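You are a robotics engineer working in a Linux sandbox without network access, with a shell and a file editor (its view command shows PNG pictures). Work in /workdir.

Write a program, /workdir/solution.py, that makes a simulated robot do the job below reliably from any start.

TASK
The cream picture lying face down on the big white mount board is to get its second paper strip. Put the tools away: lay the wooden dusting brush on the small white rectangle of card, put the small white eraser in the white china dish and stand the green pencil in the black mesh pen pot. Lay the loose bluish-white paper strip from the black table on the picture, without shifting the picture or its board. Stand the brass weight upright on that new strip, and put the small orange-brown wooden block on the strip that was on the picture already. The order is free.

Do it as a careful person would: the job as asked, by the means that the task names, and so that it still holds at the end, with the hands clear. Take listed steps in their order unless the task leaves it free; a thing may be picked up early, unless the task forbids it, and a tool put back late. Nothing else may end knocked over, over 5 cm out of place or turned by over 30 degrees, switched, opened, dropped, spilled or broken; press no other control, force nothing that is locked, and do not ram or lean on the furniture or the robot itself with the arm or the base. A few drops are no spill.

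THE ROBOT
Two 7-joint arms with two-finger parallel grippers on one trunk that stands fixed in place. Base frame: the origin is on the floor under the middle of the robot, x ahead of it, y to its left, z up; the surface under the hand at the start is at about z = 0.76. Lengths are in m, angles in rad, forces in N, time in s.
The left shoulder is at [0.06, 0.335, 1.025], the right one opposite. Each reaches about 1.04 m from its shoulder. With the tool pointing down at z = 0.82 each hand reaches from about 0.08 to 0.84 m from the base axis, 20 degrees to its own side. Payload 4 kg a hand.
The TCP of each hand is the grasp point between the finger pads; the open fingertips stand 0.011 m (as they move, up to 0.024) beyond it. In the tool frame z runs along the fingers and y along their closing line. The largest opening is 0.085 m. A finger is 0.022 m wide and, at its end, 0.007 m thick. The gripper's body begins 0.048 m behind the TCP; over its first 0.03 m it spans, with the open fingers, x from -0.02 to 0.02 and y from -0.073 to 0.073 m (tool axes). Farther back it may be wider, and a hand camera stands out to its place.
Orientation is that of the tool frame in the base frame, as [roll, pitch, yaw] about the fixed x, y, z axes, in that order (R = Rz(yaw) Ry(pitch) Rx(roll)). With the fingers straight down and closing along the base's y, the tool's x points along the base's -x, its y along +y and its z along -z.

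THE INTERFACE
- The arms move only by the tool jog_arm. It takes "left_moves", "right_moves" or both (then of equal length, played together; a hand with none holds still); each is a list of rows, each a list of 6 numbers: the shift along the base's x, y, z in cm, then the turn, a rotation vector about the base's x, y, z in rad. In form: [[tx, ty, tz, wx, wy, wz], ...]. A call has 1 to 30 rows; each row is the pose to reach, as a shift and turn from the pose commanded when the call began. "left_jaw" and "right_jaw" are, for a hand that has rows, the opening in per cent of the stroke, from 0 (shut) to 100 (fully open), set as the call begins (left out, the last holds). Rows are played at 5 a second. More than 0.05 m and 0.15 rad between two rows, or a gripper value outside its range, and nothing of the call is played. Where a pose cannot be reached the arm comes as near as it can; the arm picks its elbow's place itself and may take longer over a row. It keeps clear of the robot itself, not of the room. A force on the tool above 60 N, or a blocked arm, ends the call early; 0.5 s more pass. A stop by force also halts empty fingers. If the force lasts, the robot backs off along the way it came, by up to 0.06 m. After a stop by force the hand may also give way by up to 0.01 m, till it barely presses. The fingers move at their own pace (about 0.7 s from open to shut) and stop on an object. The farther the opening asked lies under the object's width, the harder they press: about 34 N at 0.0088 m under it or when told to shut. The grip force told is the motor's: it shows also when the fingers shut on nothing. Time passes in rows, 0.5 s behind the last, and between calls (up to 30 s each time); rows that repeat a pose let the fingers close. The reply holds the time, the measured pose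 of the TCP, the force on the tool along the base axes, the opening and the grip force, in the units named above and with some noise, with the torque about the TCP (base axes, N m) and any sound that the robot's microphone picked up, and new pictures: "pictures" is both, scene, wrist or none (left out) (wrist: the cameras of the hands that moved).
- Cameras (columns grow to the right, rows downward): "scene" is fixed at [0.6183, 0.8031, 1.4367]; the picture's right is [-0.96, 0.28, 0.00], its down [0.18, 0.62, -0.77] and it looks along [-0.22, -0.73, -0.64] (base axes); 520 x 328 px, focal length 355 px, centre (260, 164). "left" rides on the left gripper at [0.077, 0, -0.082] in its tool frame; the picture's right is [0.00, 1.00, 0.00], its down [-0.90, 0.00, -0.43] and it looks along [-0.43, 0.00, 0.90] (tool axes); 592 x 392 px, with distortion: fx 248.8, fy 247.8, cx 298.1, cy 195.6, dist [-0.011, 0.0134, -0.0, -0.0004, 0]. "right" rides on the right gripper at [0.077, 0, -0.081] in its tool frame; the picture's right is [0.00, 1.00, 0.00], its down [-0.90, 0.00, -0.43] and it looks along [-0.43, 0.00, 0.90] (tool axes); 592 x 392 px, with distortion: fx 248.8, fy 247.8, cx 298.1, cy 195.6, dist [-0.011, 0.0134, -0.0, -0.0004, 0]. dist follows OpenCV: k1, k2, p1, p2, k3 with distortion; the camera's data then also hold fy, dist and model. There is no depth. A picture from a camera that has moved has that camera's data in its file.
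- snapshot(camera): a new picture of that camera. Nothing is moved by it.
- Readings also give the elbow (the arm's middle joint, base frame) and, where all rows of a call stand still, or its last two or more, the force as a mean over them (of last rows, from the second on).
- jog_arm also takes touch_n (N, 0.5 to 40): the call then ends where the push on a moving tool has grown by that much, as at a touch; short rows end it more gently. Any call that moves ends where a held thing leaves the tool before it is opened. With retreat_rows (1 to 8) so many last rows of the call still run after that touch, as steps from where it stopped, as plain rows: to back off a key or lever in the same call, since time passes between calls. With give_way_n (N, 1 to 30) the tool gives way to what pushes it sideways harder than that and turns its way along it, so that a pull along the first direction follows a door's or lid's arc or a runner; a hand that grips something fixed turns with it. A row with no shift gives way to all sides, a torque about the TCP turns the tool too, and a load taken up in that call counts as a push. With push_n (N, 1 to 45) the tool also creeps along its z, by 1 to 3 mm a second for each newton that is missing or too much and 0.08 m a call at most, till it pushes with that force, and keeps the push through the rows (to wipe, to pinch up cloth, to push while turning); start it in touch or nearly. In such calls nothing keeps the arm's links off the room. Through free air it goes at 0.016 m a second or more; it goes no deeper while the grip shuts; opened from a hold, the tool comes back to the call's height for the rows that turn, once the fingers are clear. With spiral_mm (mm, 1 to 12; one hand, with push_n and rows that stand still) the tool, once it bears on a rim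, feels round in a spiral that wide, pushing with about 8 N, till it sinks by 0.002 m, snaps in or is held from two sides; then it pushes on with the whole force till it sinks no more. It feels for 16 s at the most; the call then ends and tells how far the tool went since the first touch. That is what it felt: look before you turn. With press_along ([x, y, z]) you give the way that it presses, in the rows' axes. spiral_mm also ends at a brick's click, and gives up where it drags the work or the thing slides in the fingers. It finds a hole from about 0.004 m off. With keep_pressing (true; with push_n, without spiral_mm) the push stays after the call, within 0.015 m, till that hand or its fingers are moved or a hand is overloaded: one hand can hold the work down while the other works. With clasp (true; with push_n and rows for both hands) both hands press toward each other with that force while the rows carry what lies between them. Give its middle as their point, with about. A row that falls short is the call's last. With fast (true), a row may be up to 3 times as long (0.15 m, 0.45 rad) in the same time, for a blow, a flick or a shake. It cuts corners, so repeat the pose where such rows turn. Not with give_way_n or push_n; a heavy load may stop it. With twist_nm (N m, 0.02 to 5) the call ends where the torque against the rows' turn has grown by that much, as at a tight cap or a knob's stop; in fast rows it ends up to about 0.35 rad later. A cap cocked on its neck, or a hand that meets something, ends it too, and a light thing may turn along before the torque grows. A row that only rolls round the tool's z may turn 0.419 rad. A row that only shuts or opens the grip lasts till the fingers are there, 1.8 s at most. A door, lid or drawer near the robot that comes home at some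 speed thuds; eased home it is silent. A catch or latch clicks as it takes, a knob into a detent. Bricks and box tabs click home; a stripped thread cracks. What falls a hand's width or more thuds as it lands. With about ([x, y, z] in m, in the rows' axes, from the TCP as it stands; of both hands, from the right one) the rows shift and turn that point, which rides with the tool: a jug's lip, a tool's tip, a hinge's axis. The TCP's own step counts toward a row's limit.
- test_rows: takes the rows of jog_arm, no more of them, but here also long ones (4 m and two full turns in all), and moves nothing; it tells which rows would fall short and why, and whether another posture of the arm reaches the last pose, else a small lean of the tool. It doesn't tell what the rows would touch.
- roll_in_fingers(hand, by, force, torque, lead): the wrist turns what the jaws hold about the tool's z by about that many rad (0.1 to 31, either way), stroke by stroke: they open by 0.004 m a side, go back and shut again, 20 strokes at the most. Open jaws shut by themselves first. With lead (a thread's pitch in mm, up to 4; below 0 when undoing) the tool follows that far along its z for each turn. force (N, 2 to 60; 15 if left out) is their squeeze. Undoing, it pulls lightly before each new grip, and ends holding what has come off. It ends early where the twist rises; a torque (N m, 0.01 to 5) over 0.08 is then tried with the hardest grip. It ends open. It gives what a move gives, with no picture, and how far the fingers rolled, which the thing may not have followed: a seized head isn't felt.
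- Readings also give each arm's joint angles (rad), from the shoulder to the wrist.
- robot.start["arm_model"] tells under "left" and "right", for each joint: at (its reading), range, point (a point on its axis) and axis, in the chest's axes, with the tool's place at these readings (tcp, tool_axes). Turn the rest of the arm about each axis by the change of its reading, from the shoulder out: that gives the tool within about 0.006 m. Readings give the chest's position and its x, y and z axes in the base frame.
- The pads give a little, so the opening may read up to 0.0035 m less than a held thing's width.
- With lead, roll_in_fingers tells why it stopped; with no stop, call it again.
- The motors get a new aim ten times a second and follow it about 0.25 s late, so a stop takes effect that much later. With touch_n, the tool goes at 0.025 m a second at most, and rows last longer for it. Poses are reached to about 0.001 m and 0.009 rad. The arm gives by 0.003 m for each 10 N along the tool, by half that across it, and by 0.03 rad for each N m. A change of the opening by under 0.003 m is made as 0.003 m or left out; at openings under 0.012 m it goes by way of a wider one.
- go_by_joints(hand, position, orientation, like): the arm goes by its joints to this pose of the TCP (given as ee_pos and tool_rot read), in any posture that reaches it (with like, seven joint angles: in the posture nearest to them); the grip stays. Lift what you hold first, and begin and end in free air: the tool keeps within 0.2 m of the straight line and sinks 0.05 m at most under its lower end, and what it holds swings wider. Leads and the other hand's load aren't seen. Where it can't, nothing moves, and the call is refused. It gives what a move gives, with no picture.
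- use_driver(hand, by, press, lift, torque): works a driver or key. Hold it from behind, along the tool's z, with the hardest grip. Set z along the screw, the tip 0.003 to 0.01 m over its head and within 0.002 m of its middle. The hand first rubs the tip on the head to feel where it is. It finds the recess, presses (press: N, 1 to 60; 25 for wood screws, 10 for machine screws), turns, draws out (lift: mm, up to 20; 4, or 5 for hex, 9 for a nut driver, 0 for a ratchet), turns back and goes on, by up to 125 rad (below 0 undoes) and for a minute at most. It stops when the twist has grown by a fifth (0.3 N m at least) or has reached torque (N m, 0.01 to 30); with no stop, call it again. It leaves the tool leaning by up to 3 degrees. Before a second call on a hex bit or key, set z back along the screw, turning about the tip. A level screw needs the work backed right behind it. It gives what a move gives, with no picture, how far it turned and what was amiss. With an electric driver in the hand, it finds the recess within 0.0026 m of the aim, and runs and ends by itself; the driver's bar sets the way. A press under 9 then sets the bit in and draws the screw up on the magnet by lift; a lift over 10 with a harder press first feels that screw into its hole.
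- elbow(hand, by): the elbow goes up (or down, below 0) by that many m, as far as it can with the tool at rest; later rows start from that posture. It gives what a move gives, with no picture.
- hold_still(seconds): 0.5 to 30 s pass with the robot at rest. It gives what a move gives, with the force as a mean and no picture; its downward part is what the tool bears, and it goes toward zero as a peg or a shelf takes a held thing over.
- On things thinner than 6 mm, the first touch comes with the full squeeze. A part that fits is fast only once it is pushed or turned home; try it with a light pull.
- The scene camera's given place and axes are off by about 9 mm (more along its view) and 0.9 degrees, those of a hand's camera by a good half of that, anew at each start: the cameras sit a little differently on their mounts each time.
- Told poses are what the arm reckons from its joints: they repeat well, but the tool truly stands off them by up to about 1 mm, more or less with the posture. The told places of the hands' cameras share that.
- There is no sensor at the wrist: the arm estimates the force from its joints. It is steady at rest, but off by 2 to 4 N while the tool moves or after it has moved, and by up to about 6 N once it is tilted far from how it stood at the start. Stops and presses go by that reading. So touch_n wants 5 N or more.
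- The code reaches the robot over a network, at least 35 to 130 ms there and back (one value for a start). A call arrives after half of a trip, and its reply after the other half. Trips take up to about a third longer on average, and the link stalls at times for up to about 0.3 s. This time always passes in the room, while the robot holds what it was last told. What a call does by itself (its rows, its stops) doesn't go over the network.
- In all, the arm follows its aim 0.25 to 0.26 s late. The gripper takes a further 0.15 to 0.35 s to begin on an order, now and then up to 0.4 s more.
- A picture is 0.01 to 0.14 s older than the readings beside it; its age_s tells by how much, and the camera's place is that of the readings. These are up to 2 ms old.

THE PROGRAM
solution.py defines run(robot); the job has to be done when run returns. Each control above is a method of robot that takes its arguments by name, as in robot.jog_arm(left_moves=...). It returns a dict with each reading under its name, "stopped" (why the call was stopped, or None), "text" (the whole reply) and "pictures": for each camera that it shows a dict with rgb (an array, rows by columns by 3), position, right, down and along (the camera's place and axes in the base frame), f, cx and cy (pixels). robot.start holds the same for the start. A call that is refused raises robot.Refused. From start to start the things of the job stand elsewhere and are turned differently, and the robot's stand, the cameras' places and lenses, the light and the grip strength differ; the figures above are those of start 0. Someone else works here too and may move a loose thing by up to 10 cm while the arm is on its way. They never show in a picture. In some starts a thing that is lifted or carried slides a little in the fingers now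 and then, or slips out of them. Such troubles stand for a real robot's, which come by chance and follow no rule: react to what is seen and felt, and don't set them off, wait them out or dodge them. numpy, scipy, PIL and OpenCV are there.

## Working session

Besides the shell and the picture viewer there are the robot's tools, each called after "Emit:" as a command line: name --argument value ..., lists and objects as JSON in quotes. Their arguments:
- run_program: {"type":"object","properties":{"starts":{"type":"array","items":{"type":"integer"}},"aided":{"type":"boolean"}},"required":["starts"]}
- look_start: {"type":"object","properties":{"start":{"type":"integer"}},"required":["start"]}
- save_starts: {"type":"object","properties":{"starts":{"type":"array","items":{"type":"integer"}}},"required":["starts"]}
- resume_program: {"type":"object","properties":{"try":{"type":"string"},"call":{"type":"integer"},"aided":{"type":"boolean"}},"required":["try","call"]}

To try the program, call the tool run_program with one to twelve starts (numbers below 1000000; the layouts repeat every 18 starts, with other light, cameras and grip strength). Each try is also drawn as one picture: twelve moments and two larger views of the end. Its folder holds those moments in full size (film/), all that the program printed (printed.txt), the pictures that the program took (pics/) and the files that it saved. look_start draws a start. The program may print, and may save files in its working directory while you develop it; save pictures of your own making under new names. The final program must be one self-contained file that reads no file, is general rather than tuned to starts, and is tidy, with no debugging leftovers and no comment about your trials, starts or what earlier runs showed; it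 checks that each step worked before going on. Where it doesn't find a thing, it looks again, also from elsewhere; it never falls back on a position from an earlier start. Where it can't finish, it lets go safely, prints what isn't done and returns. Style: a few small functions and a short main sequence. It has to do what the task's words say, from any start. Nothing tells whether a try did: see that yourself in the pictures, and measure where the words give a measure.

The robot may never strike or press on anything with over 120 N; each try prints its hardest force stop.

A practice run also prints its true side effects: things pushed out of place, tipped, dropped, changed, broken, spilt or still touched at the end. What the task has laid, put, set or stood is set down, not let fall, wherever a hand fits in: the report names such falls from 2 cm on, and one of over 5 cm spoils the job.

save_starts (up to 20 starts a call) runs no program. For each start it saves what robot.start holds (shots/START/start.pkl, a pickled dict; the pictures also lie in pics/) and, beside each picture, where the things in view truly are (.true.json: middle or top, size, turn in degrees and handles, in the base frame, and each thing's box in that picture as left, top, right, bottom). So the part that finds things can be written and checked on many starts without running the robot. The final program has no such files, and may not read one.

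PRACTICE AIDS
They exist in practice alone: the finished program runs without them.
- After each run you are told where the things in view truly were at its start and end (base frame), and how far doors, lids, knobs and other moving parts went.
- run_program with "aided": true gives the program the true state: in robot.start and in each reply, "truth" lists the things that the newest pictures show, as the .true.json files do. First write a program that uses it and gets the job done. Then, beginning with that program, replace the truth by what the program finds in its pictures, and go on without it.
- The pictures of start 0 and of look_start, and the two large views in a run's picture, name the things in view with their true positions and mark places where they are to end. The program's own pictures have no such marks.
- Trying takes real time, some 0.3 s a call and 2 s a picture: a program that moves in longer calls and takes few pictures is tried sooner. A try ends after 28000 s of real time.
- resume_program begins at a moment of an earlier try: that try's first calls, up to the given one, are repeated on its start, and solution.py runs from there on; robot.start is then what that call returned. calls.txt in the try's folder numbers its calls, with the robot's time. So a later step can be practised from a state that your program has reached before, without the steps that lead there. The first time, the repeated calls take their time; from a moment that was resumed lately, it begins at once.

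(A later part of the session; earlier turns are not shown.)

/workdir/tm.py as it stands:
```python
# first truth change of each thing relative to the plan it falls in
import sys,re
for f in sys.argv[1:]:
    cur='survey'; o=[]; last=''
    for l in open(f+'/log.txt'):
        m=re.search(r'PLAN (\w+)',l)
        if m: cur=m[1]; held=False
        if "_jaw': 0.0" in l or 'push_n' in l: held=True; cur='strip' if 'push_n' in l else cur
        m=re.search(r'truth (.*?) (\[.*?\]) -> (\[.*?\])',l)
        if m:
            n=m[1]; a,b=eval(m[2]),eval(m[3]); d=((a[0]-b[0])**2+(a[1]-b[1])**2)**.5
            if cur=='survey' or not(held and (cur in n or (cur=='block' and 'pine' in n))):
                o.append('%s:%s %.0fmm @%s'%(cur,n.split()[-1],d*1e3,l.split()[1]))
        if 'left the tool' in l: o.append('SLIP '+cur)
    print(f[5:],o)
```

Emit:
run_program --starts '[16,4,20,23]' --aided true

```text
start 16: the program ran to its end; ended at 317 s after 153 calls; force stops 0; side effects: none; picture: runs/023_start16/film.png
truly, at the start (base frame, m): flat dusting brush middle [0.408, 0.27, 0.765], turned 0.0 degrees; mount board offcut middle [0.892, 0.322, 0.761], turned 52.0 degrees; eraser middle [0.432, 0.107, 0.767], turned -3.0 degrees; white china dish middle [0.478, -0.421, 0.781], turned 134.0 degrees; green pencil middle [0.806, 0.2, 0.764], turned -166.0 degrees; pen pot middle [0.841, 0.081, 0.809], turned 53.0 degrees; paper strip middle [0.43, -0.18, 0.76], its own corners [[0.402, -0.032, 0.76], [0.412, -0.329, 0.76], [0.458, -0.328, 0.761], [0.448, -0.031, 0.761]], 100% lying open; watercolour picture middle [0.475, 0.22, 0.761], its own corners [[0.387, 0.359, 0.762], [0.398, 0.076, 0.763], [0.562, 0.082, 0.762], [0.551, 0.365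, 0.762]], 100% lying open; brass paper weight middle [0.737, 0.113, 0.782], turned -69.0 degrees; pine offcut middle [0.674, 0.311, 0.767], turned -130.0 degrees; picture's paper strip middle [0.532, 0.23, 0.762], its own corners [[0.503, 0.378, 0.763], [0.515, 0.081, 0.763], [0.562, 0.083, 0.762], [0.549, 0.38, 0.762]], 100% lying open; white mount board middle [0.476, 0.218, 0.761], turned -88.0 degrees; third length of tape middle [0.514, 0.542, 0.775], its own corners [[0.5, 0.551, 0.761], [0.53, 0.54, 0.761], [0.531, 0.541, 0.79], [0.5, 0.55, 0.79]], 18% lying open; second length of tape middle [0.542, 0.554, 0.775], its own corners [[0.531, 0.54, 0.761], [0.545, 0.573, 0.761], [0.546, 0.569, 0.79], [0.532, 0.541, 0.79]], 19% lying open; opened tape roll middle [0.521, 0.564, 0.775], turned -90.0 degrees; fourth length of tape middle [0.499, 0.568, 0.775], its own corners [[0.506, 0.584, 0.761], [0.499, 0.552, 0.761], [0.5, 0.551, 0.79], [0.507, 0.584, 0.79]], 19% lying open
truly, at the end (base frame, m): flat dusting brush middle [0.891, 0.322, 0.766], turned -37.0 degrees; mount board offcut middle [0.892, 0.322, 0.761], turned 52.0 degrees; eraser middle [0.482, -0.423, 0.771], turned -15.0 degrees; white china dish middle [0.478, -0.421, 0.781], turned 134.0 degrees; green pencil middle [0.806, 0.2, 0.764], turned -166.0 degrees; pen pot middle [0.841, 0.081, 0.809], turned 53.0 degrees; paper strip middle [0.458, 0.217, 0.762], its own corners [[0.431, 0.363, 0.762], [0.439, 0.068, 0.763], [0.486, 0.07, 0.763], [0.477, 0.364, 0.762]], 100% lying open; watercolour picture middle [0.475, 0.22, 0.761], its own corners [[0.388, 0.359, 0.762], [0.398, 0.076, 0.762], [0.562, 0.082, 0.762], [0.551, 0.365, 0.762]], 100% lying open; brass paper weight middle [0.458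, 0.216, 0.783], turned 157.0 degrees; pine offcut middle [0.531, 0.231, 0.768], turned 92.0 degrees; picture's paper strip middle [0.532, 0.23, 0.762], its own corners [[0.503, 0.378, 0.763], [0.515, 0.081, 0.763], [0.561, 0.083, 0.762], [0.549, 0.38, 0.762]], 100% lying open; fourth length of tape middle [0.499, 0.568, 0.775], its own corners [[0.506, 0.584, 0.761], [0.499, 0.552, 0.761], [0.5, 0.551, 0.79], [0.507, 0.584, 0.79]], 19% lying open; third length of tape middle [0.514, 0.542, 0.775], its own corners [[0.5, 0.551, 0.761], [0.53, 0.54, 0.761], [0.531, 0.541, 0.79], [0.5, 0.55, 0.79]], 18% lying open; opened tape roll middle [0.521, 0.564, 0.775], turned -90.0 degrees; second length of tape middle [0.542, 0.554, 0.775], its own corners [[0.531, 0.54, 0.761], [0.545, 0.573, 0.761], [0.546, 0.569, 0.79], [0.532, 0.541, 0.79]], 19% lying open; bone folder middle [0.425, -0.7, 0.763], turned 78.0 degrees
truly, parts that move: near turn button turns from 0 (shut) to 90 (open) degrees: 0 at the start, 0 to 0 on the way, 0 at the end; left turn button turns from 0 (shut) to 90 (open) degrees: 0 at the start, 0 to 0 on the way, 0 at the end
317 All done.

start 4: the program ran to its end; ended at 350 s after 168 calls; force stops 0; side effects: none; picture: runs/023_start4/film.png
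truly, at the start (base frame, m): flat dusting brush middle [0.308, 0.27, 0.765], turned 0.0 degrees; mount board offcut middle [0.775, 0.299, 0.761], turned 149.0 degrees; eraser middle [0.328, 0.205, 0.767], turned 57.0 degrees; white china dish middle [0.4, -0.419, 0.781], turned 97.0 degrees; green pencil middle [0.572, 0.24, 0.764], turned 108.0 degrees; pen pot middle [0.711, 0.067, 0.809], turned -81.0 degrees; paper strip middle [0.33, -0.18, 0.76], its own corners [[0.302, -0.032, 0.76], [0.312, -0.329, 0.76], [0.358, -0.328, 0.761], [0.348, -0.031, 0.761]], 100% lying open; watercolour picture middle [0.375, 0.221, 0.761], its own corners [[0.287, 0.359, 0.762], [0.298, 0.076, 0.762], [0.462, 0.082, 0.762], [0.451, 0.365, 0.762]], 100% lying open; brass paper weight middle [0.432, -0.129, 0.782], turned 2.0 degrees; pine offcut middle [0.594, -0.012, 0.767], turned -87.0 degrees; picture's paper strip middle [0.432, 0.231, 0.762], its own corners [[0.403, 0.378, 0.763], [0.415, 0.081, 0.763], [0.461, 0.083, 0.762], [0.449, 0.38, 0.762]], 100% lying open; white mount board middle [0.376, 0.218, 0.761], turned -88.0 degrees; left turn button middle [0.653, -0.081, 0.792], turned to 0.0 degrees (shut 0.0, open 90.0); near turn button middle [0.541, -0.283, 0.792], turned to 0.0 degrees (shut 0.0, open 90.0); filler sheet middle [0.665, -0.271, 0.785], its own corners [[0.57, -0.116, 0.785], [0.57, -0.426, 0.785], [0.76, -0.426, 0.785], [0.76, -0.116, 0.785]], 100% lying open; white window mat middle [0.665, -0.271, 0.784], turned -90.0 degrees
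truly, at the end (base frame, m): flat dusting brush middle [0.775, 0.299, 0.766], turned -121.0 degrees; mount board offcut middle [0.775, 0.299, 0.761], turned 149.0 degrees; eraser middle [0.408, -0.417, 0.771], turned -15.0 degrees; white china dish middle [0.4, -0.419, 0.781], turned 97.0 degrees; green pencil middle [0.572, 0.24, 0.764], turned 108.0 degrees; pen pot middle [0.711, 0.067, 0.809], turned -81.0 degrees; paper strip middle [0.361, 0.219, 0.763], its own corners [[0.332, 0.364, 0.762], [0.343, 0.071, 0.762], [0.389, 0.072, 0.762], [0.379, 0.366, 0.762]], 100% lying open; watercolour picture middle [0.375, 0.221, 0.761], its own corners [[0.287, 0.359, 0.762], [0.298, 0.076, 0.762], [0.462, 0.082, 0.762], [0.451, 0.365, 0.762]], 100% lying open; brass paper weight middle [0.362, 0.22, 0.783], turned 4.0 degrees; pine offcut middle [0.433, 0.229, 0.768], turned -87.0 degrees; picture's paper strip middle [0.432, 0.231, 0.762], its own corners [[0.402, 0.378, 0.763], [0.415, 0.081, 0.763], [0.461, 0.083, 0.762], [0.449, 0.38, 0.762]], 100% lying open; fourth length of tape middle [0.399, 0.568, 0.775], its own corners [[0.406, 0.584, 0.761], [0.399, 0.552, 0.761], [0.4, 0.551, 0.79], [0.407, 0.584, 0.79]], 19% lying open; opened tape roll middle [0.421, 0.564, 0.775], turned -90.0 degrees; third length of tape middle [0.414, 0.542, 0.775], its own corners [[0.399, 0.551, 0.761], [0.43, 0.54, 0.761], [0.431, 0.541, 0.79], [0.4, 0.55, 0.79]], 18% lying open; second length of tape middle [0.442, 0.554, 0.775], its own corners [[0.431, 0.54, 0.761], [0.445, 0.573, 0.761], [0.445, 0.569, 0.79], [0.432, 0.541, 0.79]], 19% lying open; bone folder middle [0.325, -0.7, 0.763], turned 78.0 degrees
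truly, parts that move: left turn button turns from 0 (shut) to 90 (open) degrees: 0 at the start, 0 to 0 on the way, 0 at the end; near turn button turns from 0 (shut) to 90 (open) degrees: 0 at the start, 0 to 0 on the way, 0 at the end; right turn button turns from 0 (shut) to 90 (open) degrees: 0 at the start, 0 to 0 on the way, 0 at the end
350 All done.

start 20: the program ran to its end; ended at 308 s after 151 calls; force stops 0; side effects: none; picture: runs/023_start20/film.png
truly, at the start (base frame, m): flat dusting brush middle [0.358, 0.37, 0.765], turned 0.0 degrees; mount board offcut middle [0.739, 0.444, 0.761], turned 45.0 degrees; eraser middle [0.373, 0.242, 0.767], turned 78.0 degrees; white china dish middle [0.505, -0.14, 0.781], turned -90.0 degrees; green pencil middle [0.621, 0.26, 0.764], turned 71.0 degrees; pen pot middle [0.788, 0.201, 0.809], turned -114.0 degrees; paper strip middle [0.38, -0.08, 0.76], its own corners [[0.352, 0.068, 0.76], [0.362, -0.229, 0.76], [0.408, -0.228, 0.761], [0.398, 0.069, 0.761]], 100% lying open; watercolour picture middle [0.425, 0.32, 0.761], its own corners [[0.337, 0.459, 0.762], [0.348, 0.176, 0.763], [0.512, 0.182, 0.762], [0.501, 0.465, 0.762]], 100% lying open; brass paper weight middle [0.586, 0.082, 0.782], turned -68.0 degrees; pine offcut middle [0.752, 0.306, 0.767], turned 36.0 degrees; picture's paper strip middle [0.482, 0.33, 0.762], its own corners [[0.453, 0.478, 0.763], [0.465, 0.181, 0.763], [0.512, 0.183, 0.762], [0.499, 0.48, 0.762]], 100% lying open; white mount board middle [0.426, 0.318, 0.761], turned -88.0 degrees; near turn button middle [0.591, -0.183, 0.792], turned to 0.0 degrees (shut 0.0, open 90.0); left turn button middle [0.703, 0.019, 0.792], turned to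 0.0 degrees (shut 0.0, open 90.0)
truly, at the end (base frame, m): flat dusting brush middle [0.742, 0.442, 0.766], turned -45.0 degrees; mount board offcut middle [0.739, 0.444, 0.761], turned 45.0 degrees; eraser middle [0.504, -0.136, 0.771], turned 180.0 degrees; white china dish middle [0.505, -0.14, 0.781], turned -90.0 degrees; green pencil middle [0.804, 0.195, 0.836], turned -31.0 degrees; pen pot middle [0.788, 0.201, 0.809], turned -114.0 degrees; paper strip middle [0.409, 0.316, 0.761], its own corners [[0.382, 0.464, 0.762], [0.389, 0.167, 0.763], [0.435, 0.168, 0.763], [0.428, 0.465, 0.762]], 100% lying open; watercolour picture middle [0.425, 0.32, 0.761], its own corners [[0.337, 0.459, 0.762], [0.348, 0.176, 0.762], [0.512, 0.182, 0.762], [0.501, 0.465, 0.762]], 100% lying open; brass paper weight middle [0.41, 0.315, 0.783], turned -12.0 degrees; pine offcut middle [0.479, 0.347, 0.768], turned 92.0 degrees; picture's paper strip middle [0.482, 0.33, 0.762], its own corners [[0.453, 0.478, 0.763], [0.465, 0.181, 0.763], [0.512, 0.183, 0.762], [0.499, 0.48, 0.763]], 100% lying open; bone folder middle [0.375, -0.6, 0.763], turned 78.0 degrees; opened tape roll middle [0.471, 0.664, 0.775], turned -90.0 degrees; aluminium ruler middle [0.622, 0.583, 0.764], turned -88.0 degrees; brown backing board middle [0.65, -0.605, 0.761], turned 1.0 degrees; white mount board middle [0.426, 0.318, 0.761], turned -88.0 degrees
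truly, parts that move: near turn button turns from 0 (shut) to 90 (open) degrees: 0 at the start, 0 to 0 on the way, 0 at the end; left turn button turns from 0 (shut) to 90 (open) degrees: 0 at the start, 0 to 0 on the way, 0 at the end; far turn button turns from 0 (shut) to 90 (open) degrees: 0 at the start, 0 to 0 on the way, 0 at the end
308 All done.

start 23: the program ran to its end; ended at 303 s after 149 calls; force stops 0; side effects: none; picture: runs/023_start23/film.png
truly, at the start (base frame, m): flat dusting brush middle [0.358, 0.32, 0.765], turned 0.0 degrees; mount board offcut middle [0.835, 0.363, 0.761], turned 174.0 degrees; eraser middle [0.382, 0.189, 0.767], turned 80.0 degrees; white china dish middle [0.491, -0.23, 0.781], turned 79.0 degrees; green pencil middle [0.646, 0.337, 0.764], turned 71.0 degrees; pen pot middle [0.755, 0.217, 0.809], turned -142.0 degrees; paper strip middle [0.38, -0.13, 0.76], its own corners [[0.352, 0.018, 0.76], [0.362, -0.279, 0.76], [0.408, -0.278, 0.761], [0.398, 0.019, 0.761]], 100% lying open; watercolour picture middle [0.425, 0.27, 0.761], its own corners [[0.337, 0.409, 0.762], [0.348, 0.126, 0.762], [0.512, 0.132, 0.762], [0.501, 0.415, 0.762]], 100% lying open; brass paper weight middle [0.536, -0.082, 0.782], turned -98.0 degrees; pine offcut middle [0.627, 0.11, 0.767], turned -2.0 degrees; picture's paper strip middle [0.482, 0.28, 0.762], its own corners [[0.453, 0.428, 0.763], [0.465, 0.131, 0.763], [0.512, 0.133, 0.762], [0.499, 0.43, 0.762]], 100% lying open; white mount board middle [0.426, 0.268, 0.761], turned -88.0 degrees
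truly, at the end (base frame, m): flat dusting brush middle [0.834, 0.362, 0.766], turned -96.0 degrees; mount board offcut middle [0.835, 0.363, 0.761], turned 174.0 degrees; eraser middle [0.496, -0.23, 0.771], turned 16.0 degrees; white china dish middle [0.491, -0.23, 0.781], turned 79.0 degrees; green pencil middle [0.77, 0.21, 0.836], turned -13.0 degrees; pen pot middle [0.755, 0.217, 0.809], turned -142.0 degrees; paper strip middle [0.41, 0.267, 0.761], its own corners [[0.379, 0.413, 0.762], [0.394, 0.117, 0.763], [0.441, 0.12, 0.763], [0.425, 0.416, 0.762]], 100% lying open; watercolour picture middle [0.425, 0.27, 0.761], its own corners [[0.337, 0.409, 0.762], [0.348, 0.126, 0.762], [0.512, 0.132, 0.762], [0.501, 0.415, 0.762]], 100% lying open; brass paper weight middle [0.41, 0.266, 0.783], turned -95.0 degrees; pine offcut middle [0.481, 0.279, 0.768], turned -88.0 degrees; picture's paper strip middle [0.482, 0.28, 0.762], its own corners [[0.453, 0.428, 0.763], [0.465, 0.131, 0.763], [0.511, 0.133, 0.762], [0.499, 0.43, 0.762]], 100% lying open; opened tape roll middle [0.471, 0.614, 0.775], turned -90.0 degrees; second length of tape middle [0.492, 0.604, 0.775], its own corners [[0.481, 0.59, 0.761], [0.495, 0.623, 0.761], [0.496, 0.619, 0.79], [0.482, 0.591, 0.79]], 19% lying open; bone folder middle [0.375, -0.65, 0.763], turned 78.0 degrees; aluminium ruler middle [0.622, 0.533, 0.764], turned -88.0 degrees; brown backing board middle [0.65, -0.655, 0.761], turned 1.0 degrees
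truly, parts that move: near turn button turns from 0 (shut) to 90 (open) degrees: 0 at the start, 0 to 0 on the way, 0 at the end; left turn button turns from 0 (shut) to 90 (open) degrees: 0 at the start, 0 to 0 on the way, 0 at the end; right turn button turns from 0 (shut) to 90 (open) degrees: 0 at the start, 0 to 0 on the way, 0 at the end; far turn button turns from 0 (shut) to 90 (open) degrees: 0 at the start, 0 to 0 on the way, 0 at the end
303 All done.
```

```bash
cd /workdir && grep END runs/023*/log.txt; python3 tm.py runs/023_start* | cut -c1-300; for s in 16 4; do grep -E "INJECT|(locate|spot) (second|loose) strip|the held" runs/023_start$s/log.txt | cut -c1-110 | head -24; echo; done; for s in 20 23; do grep "truth paper strip" runs/023_start$s/log.txt | tail -1; done
```

```text
runs/023_start16/log.txt: 316.9 #153 END picture 1 board 0 old 1
runs/023_start20/log.txt: 307.6 #151 END picture 1 board 0 old 1
runs/023_start23/log.txt: 303.3 #149 END picture 0 board 0 old 1
runs/023_start4/log.txt: 349.7 #168 END picture 0 board 0 old 1
023_start16 []
023_start20 []
023_start23 []
023_start4 []
  46.1 #16   spot loose strip True score 0.77 [0.4285, -0.1809] err -1.5 -0.9
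 156.8 #71   locate loose strip moved 0.0031 score 0.85 [0.4315, -0.1813] yaw 92 err 1.5 -1.3
 158.9 #73   locate loose strip moved 0.0009 score 0.53 [0.4314, -0.1806] yaw 92 err 1.4 -0.6
 181.9 #85 INJECT drop strip 0.1
 197.0 #93   locate second strip None [0.4613, 0.2182] yaw 92 err 36.3 355.2
 197.0 #93   locate loose strip None [0.4285, -0.1809] yaw 92 err 3.5 -43.9
 201.5 #95   locate second strip None [0.4613, 0.2182] yaw 92 err 36.3 355.2
 201.5 #95   locate loose strip None [0.4285, -0.1809] yaw 92 err 3.5 -43.9
 209.5 #97   locate second strip None [0.4613, 0.2182] yaw 92 err 36.3 355.2
 209.5 #97   locate loose strip None [0.4285, -0.1809] yaw 92 err 3.5 -43.9
 217.3 #100   locate second strip None [0.4613, 0.2182] yaw 92 err 36.3 355.2
 217.3 #100   locate loose strip moved 0.0490 score 0.85 [0.4237, -0.1391] yaw 89 err -1.3 -2.1
 225.4 #103   locate loose strip moved 0.0028 score 0.84 [0.4261, -0.1385] yaw 89 err 1.1 -1.5
 227.5 #105   locate loose strip moved 0.0024 score 0.50 [0.4262, -0.1404] yaw 90 err 1.2 -3.4
 263.5 #123   locate second strip moved 0.0042 score 0.66 [0.4585, 0.2171] yaw 92 err 0.5 0.1
 284.9 #132   locate second strip None [0.4585, 0.2171] yaw 92 err 0.5 0.1
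 296.5 #140   locate second strip moved 0.0007 score 0.61 [0.4587, 0.2167] yaw 92 err 0.7 -0.3
 312.3 #150   locate second strip moved 0.0002 score 0.61 [0.4585, 0.2168] yaw 92 err 0.5 -0.2
 313.5 #152   locate second strip moved 0.0006 score 0.59 [0.4585, 0.2164] yaw 92 err 0.5 -0.6

  47.3 #16   spot loose strip True score 0.91 [0.3315, -0.1813] err 1.5 -1.3
 167.1 #73   locate loose strip moved 0.0024 score 0.85 [0.3315, -0.1792] yaw 92 err 1.5 0.8
 169.3 #75   locate loose strip moved 0.0005 score 0.52 [0.3311, -0.1792] yaw 92 err 1.1 0.8
 196.2 #87 INJECT drop strip 0.7
 203.6 #93   locate second strip moved 0.0050 score 0.73 [0.3495, 0.0974] yaw 93 err 0.5 0.4
 252.5 #114   locate second strip None [0.3654, -0.1681] yaw 93 err 0.4 6.9
 252.5 #114   locate loose strip moved 0.0074 score 0.86 [0.3646, -0.1741] yaw 94 err -0.4 0.9
 261.5 #117   locate loose strip moved 0.0016 score 0.85 [0.3661, -0.1739] yaw 94 err 1.1 1.1
 263.7 #119   locate loose strip moved 0.0008 score 0.52 [0.3656, -0.1745] yaw 94 err 0.6 0.5
 300.6 #138   locate second strip moved 0.0024 score 0.54 [0.3602, 0.2204] yaw 93 err -0.8 1.4
 318.6 #147   locate second strip moved 0.0028 score 0.22 [0.3609, 0.2207] yaw 92 err -0.1 1.7
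 329.0 #155   locate second strip moved 0.0028 score 0.63 [0.3605, 0.2196] yaw 92 err -0.5 0.6
 344.9 #165   locate second strip moved 0.0000 score 0.64 [0.3605, 0.2196] yaw 92 err -0.5 0.6
 346.1 #167   locate second strip moved 0.0004 score 0.63 [0.3604, 0.2194] yaw 92 err -0.6 0.4

 199.6 #91    truth paper strip [0.41, 0.329, 0.767] -> [0.408, 0.316, 0.761] yaw None None tilt None 0.763
 196.0 #90    truth paper strip [0.41, 0.282, 0.768] -> [0.41, 0.266, 0.762] yaw None None tilt None 0.764
```

```bash
cd /workdir && ls && cat mk.sh && wc -l src/*.py && cat src/a_motion.py
```

```text
base_exp.py
exp_strip.py
exp_strip2.py
exp_strip3.py
lib_dev.py
mk.sh
mkby.py
mke.py
mont.py
old
pics
runs
shots
solution.py
src
start0
stats.py
t1.py
tc.py
te.py
te2.py
tik.py
tm.py
tp.py
tq.py
tq2.py
tv.py
v
vv.py
cd /workdir; cat src/a_motion.py src/b_vision.py src/c_bench.py src/d_jobs.py > solution.py
[ "$1" = final ] || { cat src/x_dev.py >> solution.py; [ -n "$1" ] && echo "DEV.update($1)" >> solution.py; }
python3 -c "import ast;ast.parse(open('/workdir/solution.py').read())"; wc -l solution.py
  210 src/a_motion.py
  288 src/b_vision.py
  182 src/c_bench.py
  329 src/d_jobs.py
   41 src/x_collect.py
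   98 src/x_dev.py
   22 src/x_pen.py
 1170 total
"""Tidy the framing table, lay the second paper strip on the picture and weigh both strips down."""
from contextlib import suppress
from dataclasses import dataclass
from functools import cache
from itertools import chain, product
from typing import Callable, NamedTuple

import cv2
import numpy as np
from scipy import ndimage
from scipy.optimize import least_squares, minimize
from scipy.spatial.transform import Rotation

TABLE_Z = 0.76
STROKE = 0.085
UP = np.array([0.0, 0.0, 1.0])
FINGERS_DOWN = np.diag([1.0, -1.0, -1.0])


class Setback(Exception):
    """A step did not work out; it may be tried again after a new look."""


# ---------------------------------------------------------------- geometry

def turn(vector):
    return Rotation.from_rotvec(vector).as_matrix()


def wrap(angle, period=2 * np.pi):
    return (angle + period / 2) % period - period / 2


def heading(yaw):
    return np.array([np.cos(yaw), np.sin(yaw), 0.0])


def bearing(vector):
    return np.arctan2(vector[1], vector[0])


def on_table(point):
    return np.array([*point[:2], TABLE_Z])


def attitude(yaw, pitch=0.0):
    """Tool axes with the camera's side towards yaw and the fingers leaning that way by pitch."""
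    return turn(UP * yaw) @ turn([0, -pitch, 0]) @ FINGERS_DOWN


class Pose(NamedTuple):
    pos: np.ndarray
    rot: np.ndarray

    def __matmul__(self, inner):
        return Pose(self.place(inner.pos), self.rot @ inner.rot)

    def place(self, points):
        return self.pos + points @ self.rot.T

    def raised(self, height):
        return Pose(self.pos + UP * height, self.rot)


def finger_reach(opening):
    """How far the fingertips stand beyond the TCP; they swing on 57 mm links."""
    return np.sqrt(0.057 ** 2 - ((opening - 0.0125) / 2) ** 2) - 0.0326


def hand_boxes(opening):
    """The hand as boxes (low corner, high corner) in tool axes; the first six are the fingers."""
    tip, half = finger_reach(opening), opening / 2
    boxes = []
    for width, thick, back, front in ((0.011, 0.008, 0.02, 0), (0.012, 0.014, 0.038, 0.02), (0.02, 0.032, 0.06, 0.038)):
        boxes += [[(-width, half, tip - back), (width, half + thick, tip - front)],
                  [(-width, -half - thick, tip - back), (width, -half, tip - front)]]
    return np.array(boxes + [[(-0.02, -0.075, -0.095), (0.02, 0.075, -0.044)],
                             [(-0.047, -0.047, -0.35), (0.047, 0.047, -0.07)],
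                             [(0.04, -0.028, -0.13), (0.11, 0.028, -0.062)],
                             [(-0.085, -0.048, -0.2), (-0.04, 0.048, -0.11)]])


def lattice(box):
    """Points that fill a box, at most 2 cm apart."""
    return np.array(list(product(*(np.linspace(a, b, int((b - a) / 0.02) + 2) for a, b in zip(*box)))))


@cache
def hand_points(opening):
    return np.concatenate([lattice(box) for box in hand_boxes(opening)])


# ---------------------------------------------------------------- moving

class Arm:
    """One arm: its readings, its reach and its moves to absolute poses."""

    def __init__(self, robot, name):
        self.robot, self.name = robot, name
        model = robot.start["arm_model"][name]
        joints = np.array(model["point"])
        self.shoulder = joints[1] + robot.start["chest position"]
        self.upper, self.fore = np.linalg.norm(joints[[3, 5]] - joints[[1, 3]], axis=1)
        self.hand = np.linalg.norm(model["tcp"] - joints[5])
        self.sense = np.sign(model["axis"][0][2])
        self.side = np.sign(self.shoulder[1])
        self.mount = np.zeros(6)
        self.load = []
        self.read(robot.start)

    def read(self, reply):
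        self.pos = np.array(reply[self.name + "_ee_pos"])
        self.rot = Rotation.from_euler("xyz", reply[self.name + "_tool_rot"]).as_matrix()
        self.pose = Pose(self.pos, self.rot)
        self.opening = reply[self.name + "_gripper_width"]
        self.joints = reply[self.name + "_joint angles"]
        self.stopped = reply["stopped"]

    def split(self, pos, rot):
        """An attitude as its lean from the vertical and its twist from the arm's own direction."""
        axis = np.cross(-UP, rot[:, 2])
        lean = axis / max(np.linalg.norm(axis), 1e-9) * np.arccos(np.clip(-rot[2, 2], -1, 1))
        yaw = bearing((turn(-lean) @ rot)[:, 0])
        return lean, wrap(yaw - bearing(pos - self.hand * rot[:, 2] - self.shoulder))

    def join(self, state):
        """The pose within reach for a place, a lean and a twist."""
        pos, lean, twist = state[:3], turn(state[3:6]), state[6]
        rot = lean @ attitude(twist + bearing(pos + self.hand * lean[:, 2] - self.shoulder))
        return Pose(self.within_reach(pos, rot), rot)

    def within_reach(self, pos, rot):
        """The place nearest to pos at which the arm is neither stretched, folded up nor bent backwards."""
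        span = pos - self.hand * rot[:, 2] - self.shoulder
        out, height = np.hypot(*span[:2]), span[2]
        folded, stretched = np.sqrt(np.maximum(np.square([0.26, self.upper + self.fore - 0.008]) - height ** 2, 0))
        upright = 0.12 * self.upper + np.sqrt(max(self.fore ** 2 - (0.993 * self.upper - height) ** 2, 0))
        return pos + heading(bearing(span)) * (np.clip(out, max(folded, upright), stretched) - out)

    def posture(self, pos, rot):
        """Joint angles for a pose, with the elbow straight above the line from shoulder to wrist."""
        span = pos - self.hand * rot[:, 2] - self.shoulder
        cosine = (span @ span - self.upper ** 2 - self.fore ** 2) / (2 * self.upper * self.fore)
        elbow = np.arccos(np.clip(cosine, -1, 1))
        lift = np.arctan2(np.hypot(*span[:2]), span[2]) - np.angle(self.upper + self.fore * np.exp(1j * elbow))
        wrist = (turn(UP * bearing(span)) @ turn([0, lift + elbow, 0])).T @ rot @ turn(UP * np.pi)
        swivel = wrap(bearing(wrist[:, 2]), np.pi)
        wrist = turn(-UP * swivel) @ wrist
        bend, roll = np.arctan2(wrist[0, 2], wrist[2, 2]), np.arctan2(wrist[1, 0], wrist[1, 1])
        return np.array([-bearing(span), lift, 0, elbow, swivel, bend, roll]) * np.resize([-self.sense, 1], 7)

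    def reaches(self, pos, rot):
        return (np.allclose(self.within_reach(pos, rot), pos) and abs(self.split(pos, rot)[1]) < 2.7
                and (np.abs(self.posture(pos, rot)[5:]) < [1.95, 2.8]).all())

    def path(self, waypoints, step):
        """Poses from here through the waypoints; the wrist never twists across its end stop."""
        lean, twist = self.split(self.pos, self.rot)
        wrist_roll = self.sense * (self.joints[6] + self.joints[4] * np.cos(self.joints[5]))
        state = np.r_[self.pos, lean, wrist_roll + wrap(twist - wrist_roll)]
        poses = []
        for pos, rot in waypoints:
            goal = np.hstack([pos, *self.split(pos, rot)])
            fine = [self.join(between) for between in np.linspace(state, goal, 41)]
            cost = [max(np.linalg.norm(p - q) / step, Rotation.from_matrix(r @ s.T).magnitude() / 0.135)
                    for (p, r), (q, s) in zip(fine, fine[1:])]
            spent = np.r_[0, np.cumsum(np.add(cost, 1e-6))]
            marks = np.interp(np.linspace(0, spent[-1], int(spent[-1]) + 2)[1:], spent, np.linspace(0, 1, 41))
            poses += [self.join(state + (goal - state) * mark) for mark in marks]
            state = goal
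        return poses

    def row(self, pos, rot):
        return np.r_[(pos - self.pos) * 100, Rotation.from_matrix(rot @ self.rot.T).as_rotvec()].tolist()

    def jog(self, rows, opening=None, **options):
        if opening is not None:
            options[self.name + "_jaw"] = float(np.clip(opening / STROKE * 100, 0, 100))
        try:
            self.read(self.robot.jog_arm(**{self.name + "_moves": rows}, **options))
        except self.robot.Refused as refusal:
            raise Setback(f"a move was refused: {refusal}") from refusal

    def move(self, *waypoints, step=0.04, opening=None, **options):
        """Follow the waypoints; False if the move was stopped on the way."""
        poses = self.path(waypoints, step)
        while poses:
            rows = [self.row(*pose) for pose in poses[:30]]
            count = next((i for i, row in enumerate(rows) if np.linalg.norm(row[3:]) > 2.6), len(rows))
            self.jog(rows[:count], opening, **options)
            if self.stopped:
                return False
            poses, opening = poses[count:], None
        return True

    def grip(self, opening):
        self.jog([[0] * 6], opening)

    def swing(self, pos, rot):
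        """Go by the joints into the usual posture for a pose, or else along a straight line."""
        try:
            self.read(self.robot.go_by_joints(hand=self.name, position=pos.tolist(), like=self.posture(pos, rot).tolist(),
                                              orientation=Rotation.from_matrix(rot).as_euler("xyz").tolist()))
        except self.robot.Refused:
            self.move(Pose(pos, rot))
        if self.stopped:
            raise Setback(f"the {self.name} arm was stopped on its way")

    def holds(self, width):
        return abs(self.opening - width) < 0.005
```

```bash
cd /workdir && cat src/b_vision.py
```

```text
# ---------------------------------------------------------------- seeing

def ramp(x, low, high):
    return np.clip((x - low) / (high - low), 0, 1)


def blur(image, sigma):
    return cv2.GaussianBlur(image, (0, 0), max(sigma, 0.3))


class View:
    """One picture from a hand camera, with the maps of colour and texture that things are found by."""

    def __init__(self, picture, arm):
        self.picture, self.arm = picture, arm
        self.told_axes = np.array([picture["right"], picture["down"], picture["along"]])
        rgb = picture["rgb"].astype(np.float32)
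        self.clear = np.ones(rgb.shape[:2], np.uint8)
        for points in [lattice(box) for box in hand_boxes(arm.opening)[:7]] + arm.load:
            outline = self.project(arm.pos + points @ arm.rot.T, np.zeros(6))
            cv2.fillConvexPoly(self.clear, cv2.convexHull(outline.clip(-3e3, 3e3).astype(np.int32)), 0)
        self.clear = cv2.erode(self.clear, np.ones((21, 21), np.uint8)).astype(np.float32)
        soft = blur(rgb, 1.5)
        neutral = (np.ptp(soft, axis=2) < 0.25 * soft.max(2)) & (soft.max(2) < 250) & (self.clear > 0)
        cast = np.median(soft[neutral] / (soft[neutral].mean(1, keepdims=True) + 0.1), axis=0)
        self.rgb = blur(rgb / cast, 0.6)
        self.hue, self.sat, self.value = cv2.split(cv2.cvtColor(self.rgb, cv2.COLOR_RGB2HSV))
        self.grey = self.rgb[..., 1]
        self.pixel = (self.eye[2] - TABLE_Z) / picture["f"]
        self.maps = {}

    @property
    def eye(self):
        return self.pose(self.arm.mount)[0]

    def pose(self, mount):
        """The camera's place and axes, corrected by the mount's shift and turn (in camera axes)."""
        return self.picture["position"] + mount[:3] @ self.told_axes, turn(mount[3:]) @ self.told_axes

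    def project(self, points, mount=None):
        eye, axes = self.pose(self.arm.mount if mount is None else mount)
        local = (points - eye) @ axes.T
        flat = local[..., :2] / np.maximum(local[..., 2:], 0.005)
        radius = np.minimum((flat ** 2).sum(-1, keepdims=True), 3)
        lens = self.picture
        k1, k2 = lens.get("dist", (0, 0))[:2]
        focal = [lens["f"], lens.get("fy", lens["f"])]
        return flat * (1 + k1 * radius + k2 * radius ** 2) * focal + [lens["cx"], lens["cy"]]

    def sample(self, image, points, mount=None):
        """Values of an image at points of the room; 0 outside the picture."""
        pixels = self.project(points, mount)
        return ndimage.map_coordinates(image, [pixels[..., 1], pixels[..., 0]], order=1)

    def surroundings(self, size):
        window = min(int(size / self.pixel) | 1, 151)
        return cv2.medianBlur(self.grey.clip(0, 255).astype(np.uint8), max(window, 3)).astype(np.float32)

    def tint(self, low, high, soft, dull, vivid):
        hue = ramp(self.hue, low - soft, low) * ramp(self.hue, high + soft, high)
        return hue * ramp(self.sat, dull, vivid) * ramp(self.value, 55, 85)

    def map(self, name):
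        if name not in self.maps:
            self.maps[name] = MAPS[name](self).astype(np.float32)
        return self.maps[name]


def relief_map(view, operation, size, grain):
    """How much paler (top hat) or darker (black hat) colourless features under that size are than their ground."""
    window = cv2.getStructuringElement(cv2.MORPH_ELLIPSE, (int(np.clip(size / view.pixel, 3, 81)) | 1,) * 2)
    relief = cv2.morphologyEx(np.log(blur(view.grey, grain / view.pixel) + 20), operation, window)
    return relief * (view.grey > 65) * ramp(view.sat, 0.42, 0.32)


def wire_map(view):
    """Fine lines within dark ground."""
    ground = view.surroundings(0.012)
    lines = blur(np.abs(blur(view.grey, 0.0006 / view.pixel) - ground) / (ground + 10), 0.001 / view.pixel)
    dark = cv2.erode(ramp(view.value, 150, 110), np.ones((5, 5), np.uint8)) * ramp(view.sat, 0.45, 0.3)
    return ramp(lines, 0.02, 0.08) * dark


def bluish_map(view):
    """Paper that is bluer than the other paper in the picture."""
    red, green, blue = cv2.split(blur(view.rgb, 1.0))
    paper = view.map("white") > 0.9
    blueness = (blue - green) / (green + 10)
    plain = np.percentile(blueness[paper], 35) if paper.any() else 0
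    return ramp(blueness - plain, 0.005, 0.04) * view.map("white")


MAPS = {
    "bright": lambda v: ramp(v.grey, 90, 145),
    "white": lambda v: v.map("bright") * ramp(v.sat, 0.3, 0.2),
    "beige": lambda v: v.tint(26, 44, 8, 0.08, 0.2),
    "wood": lambda v: v.tint(28, 42, 6, 0.2, 0.36),
    "orange": lambda v: v.tint(20, 31, 3.5, 0.32, 0.48),
    "brass": lambda v: v.tint(38, 56, 5, 0.32, 0.48),
    "green": lambda v: ramp((v.grey - v.rgb[..., 0]) / (v.grey + 20), 0.04, 0.17) * ramp(v.hue, 195, 175),
    "sleeve": lambda v: ramp(relief_map(v, cv2.MORPH_TOPHAT, 0.03, 0.0007), 0.06, 0.18),
    "print": lambda v: ramp(blur(relief_map(v, cv2.MORPH_BLACKHAT, 0.012, 0.0004), 0.0015 / v.pixel), 0.03, 0.12),
    "wire": wire_map,
    "bluish": bluish_map,
}


def edge(polygon, low, high, count=10):
    """Points round an anticlockwise outline, as rows of x, y, outward normal, foot and top height."""
    rows = []
    for a, b in zip(np.array(polygon), np.roll(polygon, -1, axis=0)):
        normal = np.array([b[1] - a[1], a[0] - b[0]]) / np.linalg.norm(b - a)
        rows += [[*(a + (b - a) * (i + 0.5) / count), *normal, low, high] for i in range(count)]
    return np.array(rows)


def oblong(length, width, low, high, shift=0.0, count=10):
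    return edge(np.array([(-1, -1), (1, -1), (1, 1), (-1, 1)]) * [length / 2, width / 2] + [shift, 0], low, high, count)


def ring(radius, low, high, sense=1):
    angles = sense * np.linspace(0, 2 * np.pi, 60, endpoint=False)
    return edge(radius * np.c_[np.cos(angles), np.sin(angles)], low, high, 1)


def mirrored(side, low, high):
    return edge([(x, -y) for x, y in side] + side[::-1], low, high, 4)


def leaning(width, foot, top):
    """The two sides of a rod that rises between two points, each given as its way along and its height."""
    return np.array([[x, side * width / 2, 0, side, z, z] for side in (1, -1) for x, z in np.linspace(foot, top, 8)])


@dataclass(eq=False)
class Kind:
    """What a thing looks like: its size, its outlines under the names of the maps they stand out on, the width
    of their edges, the least score of a true match, the turn after which it looks the same (0 if it is round),
    and what it lies on or in, with how far outside of that its middle may be."""
    name: str
    size: tuple
    parts: dict
    grain: float
    least: float
    period: float = np.pi
    host: tuple = ()

    @property
    def radius(self):
        return np.hypot(*self.size[:2]) / 2 if self.period else self.size[0] / 2

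    def outside(self, place, points):
        """How far points lie outside the thing's footprint."""
        flat = np.abs(place.offset(points)[..., :2])
        if not self.period:
            return np.linalg.norm(flat, axis=-1) - self.radius
        return (flat - np.divide(self.size[:2], 2)).max(-1)


@dataclass
class Sighting:
    pos: np.ndarray
    yaw: float
    score: float = 1.0
    seen: float = 1.0

    def at(self, along, across=0.0, up=0.0):
        return self.pos + turn(UP * self.yaw) @ [along, across, up]

    def offset(self, points):
        return (points - self.pos) @ turn(UP * self.yaw)


BRUSH_WOOD = [(-0.088, 0.005), (-0.077, 0.011), (-0.055, 0.0107), (-0.027, 0.0085), (0.001, 0.0115),
              (0.018, 0.026), (0.0275, 0.027)]
BRUSH_HAIR = [(0.052, 0.0275), (0.0875, 0.0295)]
BOARD = Kind("board", (0.365, 0.234, 0.002), {"bright": oblong(0.365, 0.234, 0.001, 0.001, count=25)}, 0.006, 0.62)
CARD = Kind("card", (0.17, 0.08, 0.001), {"bright": oblong(0.17, 0.08, 0.001, 0.001)}, 0.004, 0.66)
STRIP = Kind("loose strip", (0.297, 0.046, 0.001), {"white": oblong(0.297, 0.046, 0.001, 0.001)}, 0.004, 0.66)
OLD_STRIP = Kind("first strip", STRIP.size, {"bluish": STRIP.parts["white"]}, 0.005, 0.42, host=(BOARD, -0.02))
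NEW_STRIP = Kind("second strip", STRIP.size, OLD_STRIP.parts, 0.005, 0.42, host=(BOARD, 0.12))
DISH = Kind("dish", (0.124, 0.124, 0.041), {"bright": ring(0.061, 0.039, 0.039)}, 0.004, 0.5, 0)
POT = Kind("pen pot", (0.08, 0.08, 0.098),
           {"wire": np.r_[ring(0.0425, 0.097, 0.097), ring(0.0345, 0.003, 0.003, -1)]}, 0.0035, 0.25, 0)
WEIGHT = Kind("weight", (0.05, 0.05, 0.044), {"brass": ring(0.0245, 0.017, 0.017)}, 0.003, 0.45, 0)
BLOCK = Kind("block", (0.075, 0.02, 0.014), {"orange": oblong(0.075, 0.02, 0.002, 0.014)}, 0.003, 0.5)
PENCIL = Kind("pencil", (0.17, 0.008, 0.008), {"green": oblong(0.149, 0.0075, 0.004, 0.004, -0.0105),
              "beige": oblong(0.014, 0.006, 0.004, 0.004, 0.071, 2)}, 0.0025, 0.4, 2 * np.pi)
ERASER = Kind("eraser", (0.043, 0.017, 0.013), {"print": oblong(0.048, 0.024, 0.004, 0.008),
              "sleeve": oblong(0.038, 0.018, 0.013, 0.013)}, 0.0025, 0.3)
DISHED_ERASER = Kind("eraser in the dish", ERASER.size, {"sleeve": oblong(0.038, 0.018, 0.015, 0.015)},
                     0.0025, 0.5, host=(DISH, -0.02))
POTTED_PENCIL = Kind("pencil in the pot", (0.12, 0.12, 0.155), {"green": leaning(0.0075, (0.018, 0.075), (0.049, 0.125))},
                     0.0025, 0.5, 2 * np.pi, host=(POT, 0.01))
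BRUSH = Kind("brush", (0.175, 0.058, 0.01),
             {"wood": np.r_[mirrored(BRUSH_WOOD, 0.003, 0.009), mirrored(BRUSH_HAIR, 0.003, 0.008)]},
             0.003, 0.5, 2 * np.pi)


def outline_at(outline, pos, yaw, eye=None):
    """Points and outward normals of an outline in the room, as it shows from the eye."""
    spin = turn(UP * yaw)[:, :2].T
    points, normals = outline[:, :2] @ spin + pos, outline[:, 2:4] @ spin
    low, high = outline[:, 4:].T
    near_side = 0.5 if eye is None else ramp(((eye - points) * normals).sum(1), -0.005, 0.005)
    points[:, 2] += high + (low - high) * near_side
    return points, normals


def search(view, kind, centre, radius, allowed):
    """The best rough match of a thing's outlines on a grid over the table."""
    cell = kind.grain
    half = int(kind.radius / cell) + 4
    count = int(radius / cell) + half
    steps = np.arange(-count, count + 1) * cell
    grid = np.stack(np.meshgrid(centre[0] + steps, centre[1] + steps, [TABLE_Z], indexing="ij"), -1)[:, :, 0]
    layers = []
    for name, outline in kind.parts.items():
        image = blur(view.map(name), 0.6 * cell / view.pixel) * view.clear
        heights = outline[:, 4:].mean(1)
        layers += [(view.sample(image, grid + UP * z) / len(outline), outline[heights == z]) for z in set(heights)]
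    places = grid[half:-half, half:-half]
    barred = 9.0 * ~allowed(places)
    best = Sighting(places[0, 0], 0.0, -1.0)
    for yaw in np.linspace(0, kind.period, int(kind.period * half / 2) + 1, endpoint=False):
        score = -barred
        for layer, outline in layers:
            points, normals = outline_at(outline, 0, yaw)
            kernel = np.zeros((2 * half + 1,) * 2, np.float32)
            for sign in (1, -1):
                np.add.at(kernel, tuple(np.rint(points / cell - sign * normals).astype(int).T[:2] + half), sign)
            score = score + cv2.matchTemplate(layer, kernel, cv2.TM_CCORR) / len(kind.parts)
        top = np.unravel_index(score.argmax(), score.shape)
        if score[top] > best.score:
            best = Sighting(places[top], yaw, score[top])
    return best


def refine(view, kind, rough):
    """Shift and turn a match to where the contrast across its outlines is greatest."""
    images = [blur(view.map(name), 0.6 * kind.grain / view.pixel) for name in kind.parts]

    def placed(x):
        x = x * kind.grain
        return Sighting(rough.at(x[0], x[1]), rough.yaw + x[2] / kind.radius * (kind.period > 0))

    def contrast(image, outline, sighting):
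        points, normals = outline_at(outline, sighting.pos, sighting.yaw, view.eye)
        pairs = np.array([points - normals * kind.grain, points + normals * kind.grain])
        (inner, outer), seen = view.sample(image, pairs), view.sample(view.clear, pairs).min(0)
        return np.mean((inner - outer) * seen), seen.mean()

    def rating(x):
        return np.mean([contrast(*part, placed(x)) for part in zip(images, kind.parts.values())], axis=0)

    fit = minimize(lambda x: 2e-4 * (x @ x) - rating(x)[0], np.zeros(3), method="Nelder-Mead",
                   options={"initial_simplex": np.r_[np.zeros((1, 3)), np.eye(3)], "xatol": 0.03, "fatol": 1e-3})
    best = placed(fit.x)
    best.score, best.seen = rating(fit.x)
    return best


def calibrate(views, board):
    """Correct the hand cameras' mounts so that all views agree on the board; gives its true place."""
    arms = list(dict.fromkeys(view.arm for view in views))
    fields = []
    for view in views:
        paper = ndimage.binary_fill_holes(view.grey > 120)
        fields.append(ndimage.distance_transform_edt(~paper) - ndimage.distance_transform_edt(paper))
    fields = [blur(field - 0.5 * np.sign(field), 1.0) for field in fields]

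    def misfit(x, used):
        points = outline_at(BOARD.parts["bright"], board.pos + [x[0], x[1], 0], board.yaw + x[2])[0]
        mounts = dict(zip(arms, x[4:].reshape(-1, 6)))
        gaps = [view.sample(field, points[use], mounts[view.arm]) - x[3] for view, field, use in zip(views, fields, used)]
        return np.concatenate(gaps + [x[4:] / np.tile([0.01] * 3 + [0.02] * 3, len(arms))])

    x = np.r_[np.zeros(4), np.concatenate([arm.mount for arm in arms])]
    for tolerance in (4.0, 0.5):
        points = outline_at(BOARD.parts["bright"], board.pos + [x[0], x[1], 0], board.yaw + x[2])[0]
        inset = [cv2.erode(view.clear, np.ones((15, 15), np.uint8), borderValue=0) for view in views]
        used = [view.sample(clear, points) > 0.99 for view, clear in zip(views, inset)]
        x = least_squares(misfit, x, args=(used,), loss="cauchy", f_scale=tolerance, x_scale="jac").x
        for arm, mount in zip(arms, x[4:].reshape(-1, 6)):
            arm.mount = mount
    return Sighting(board.pos + [x[0], x[1], 0], board.yaw + x[2])
```

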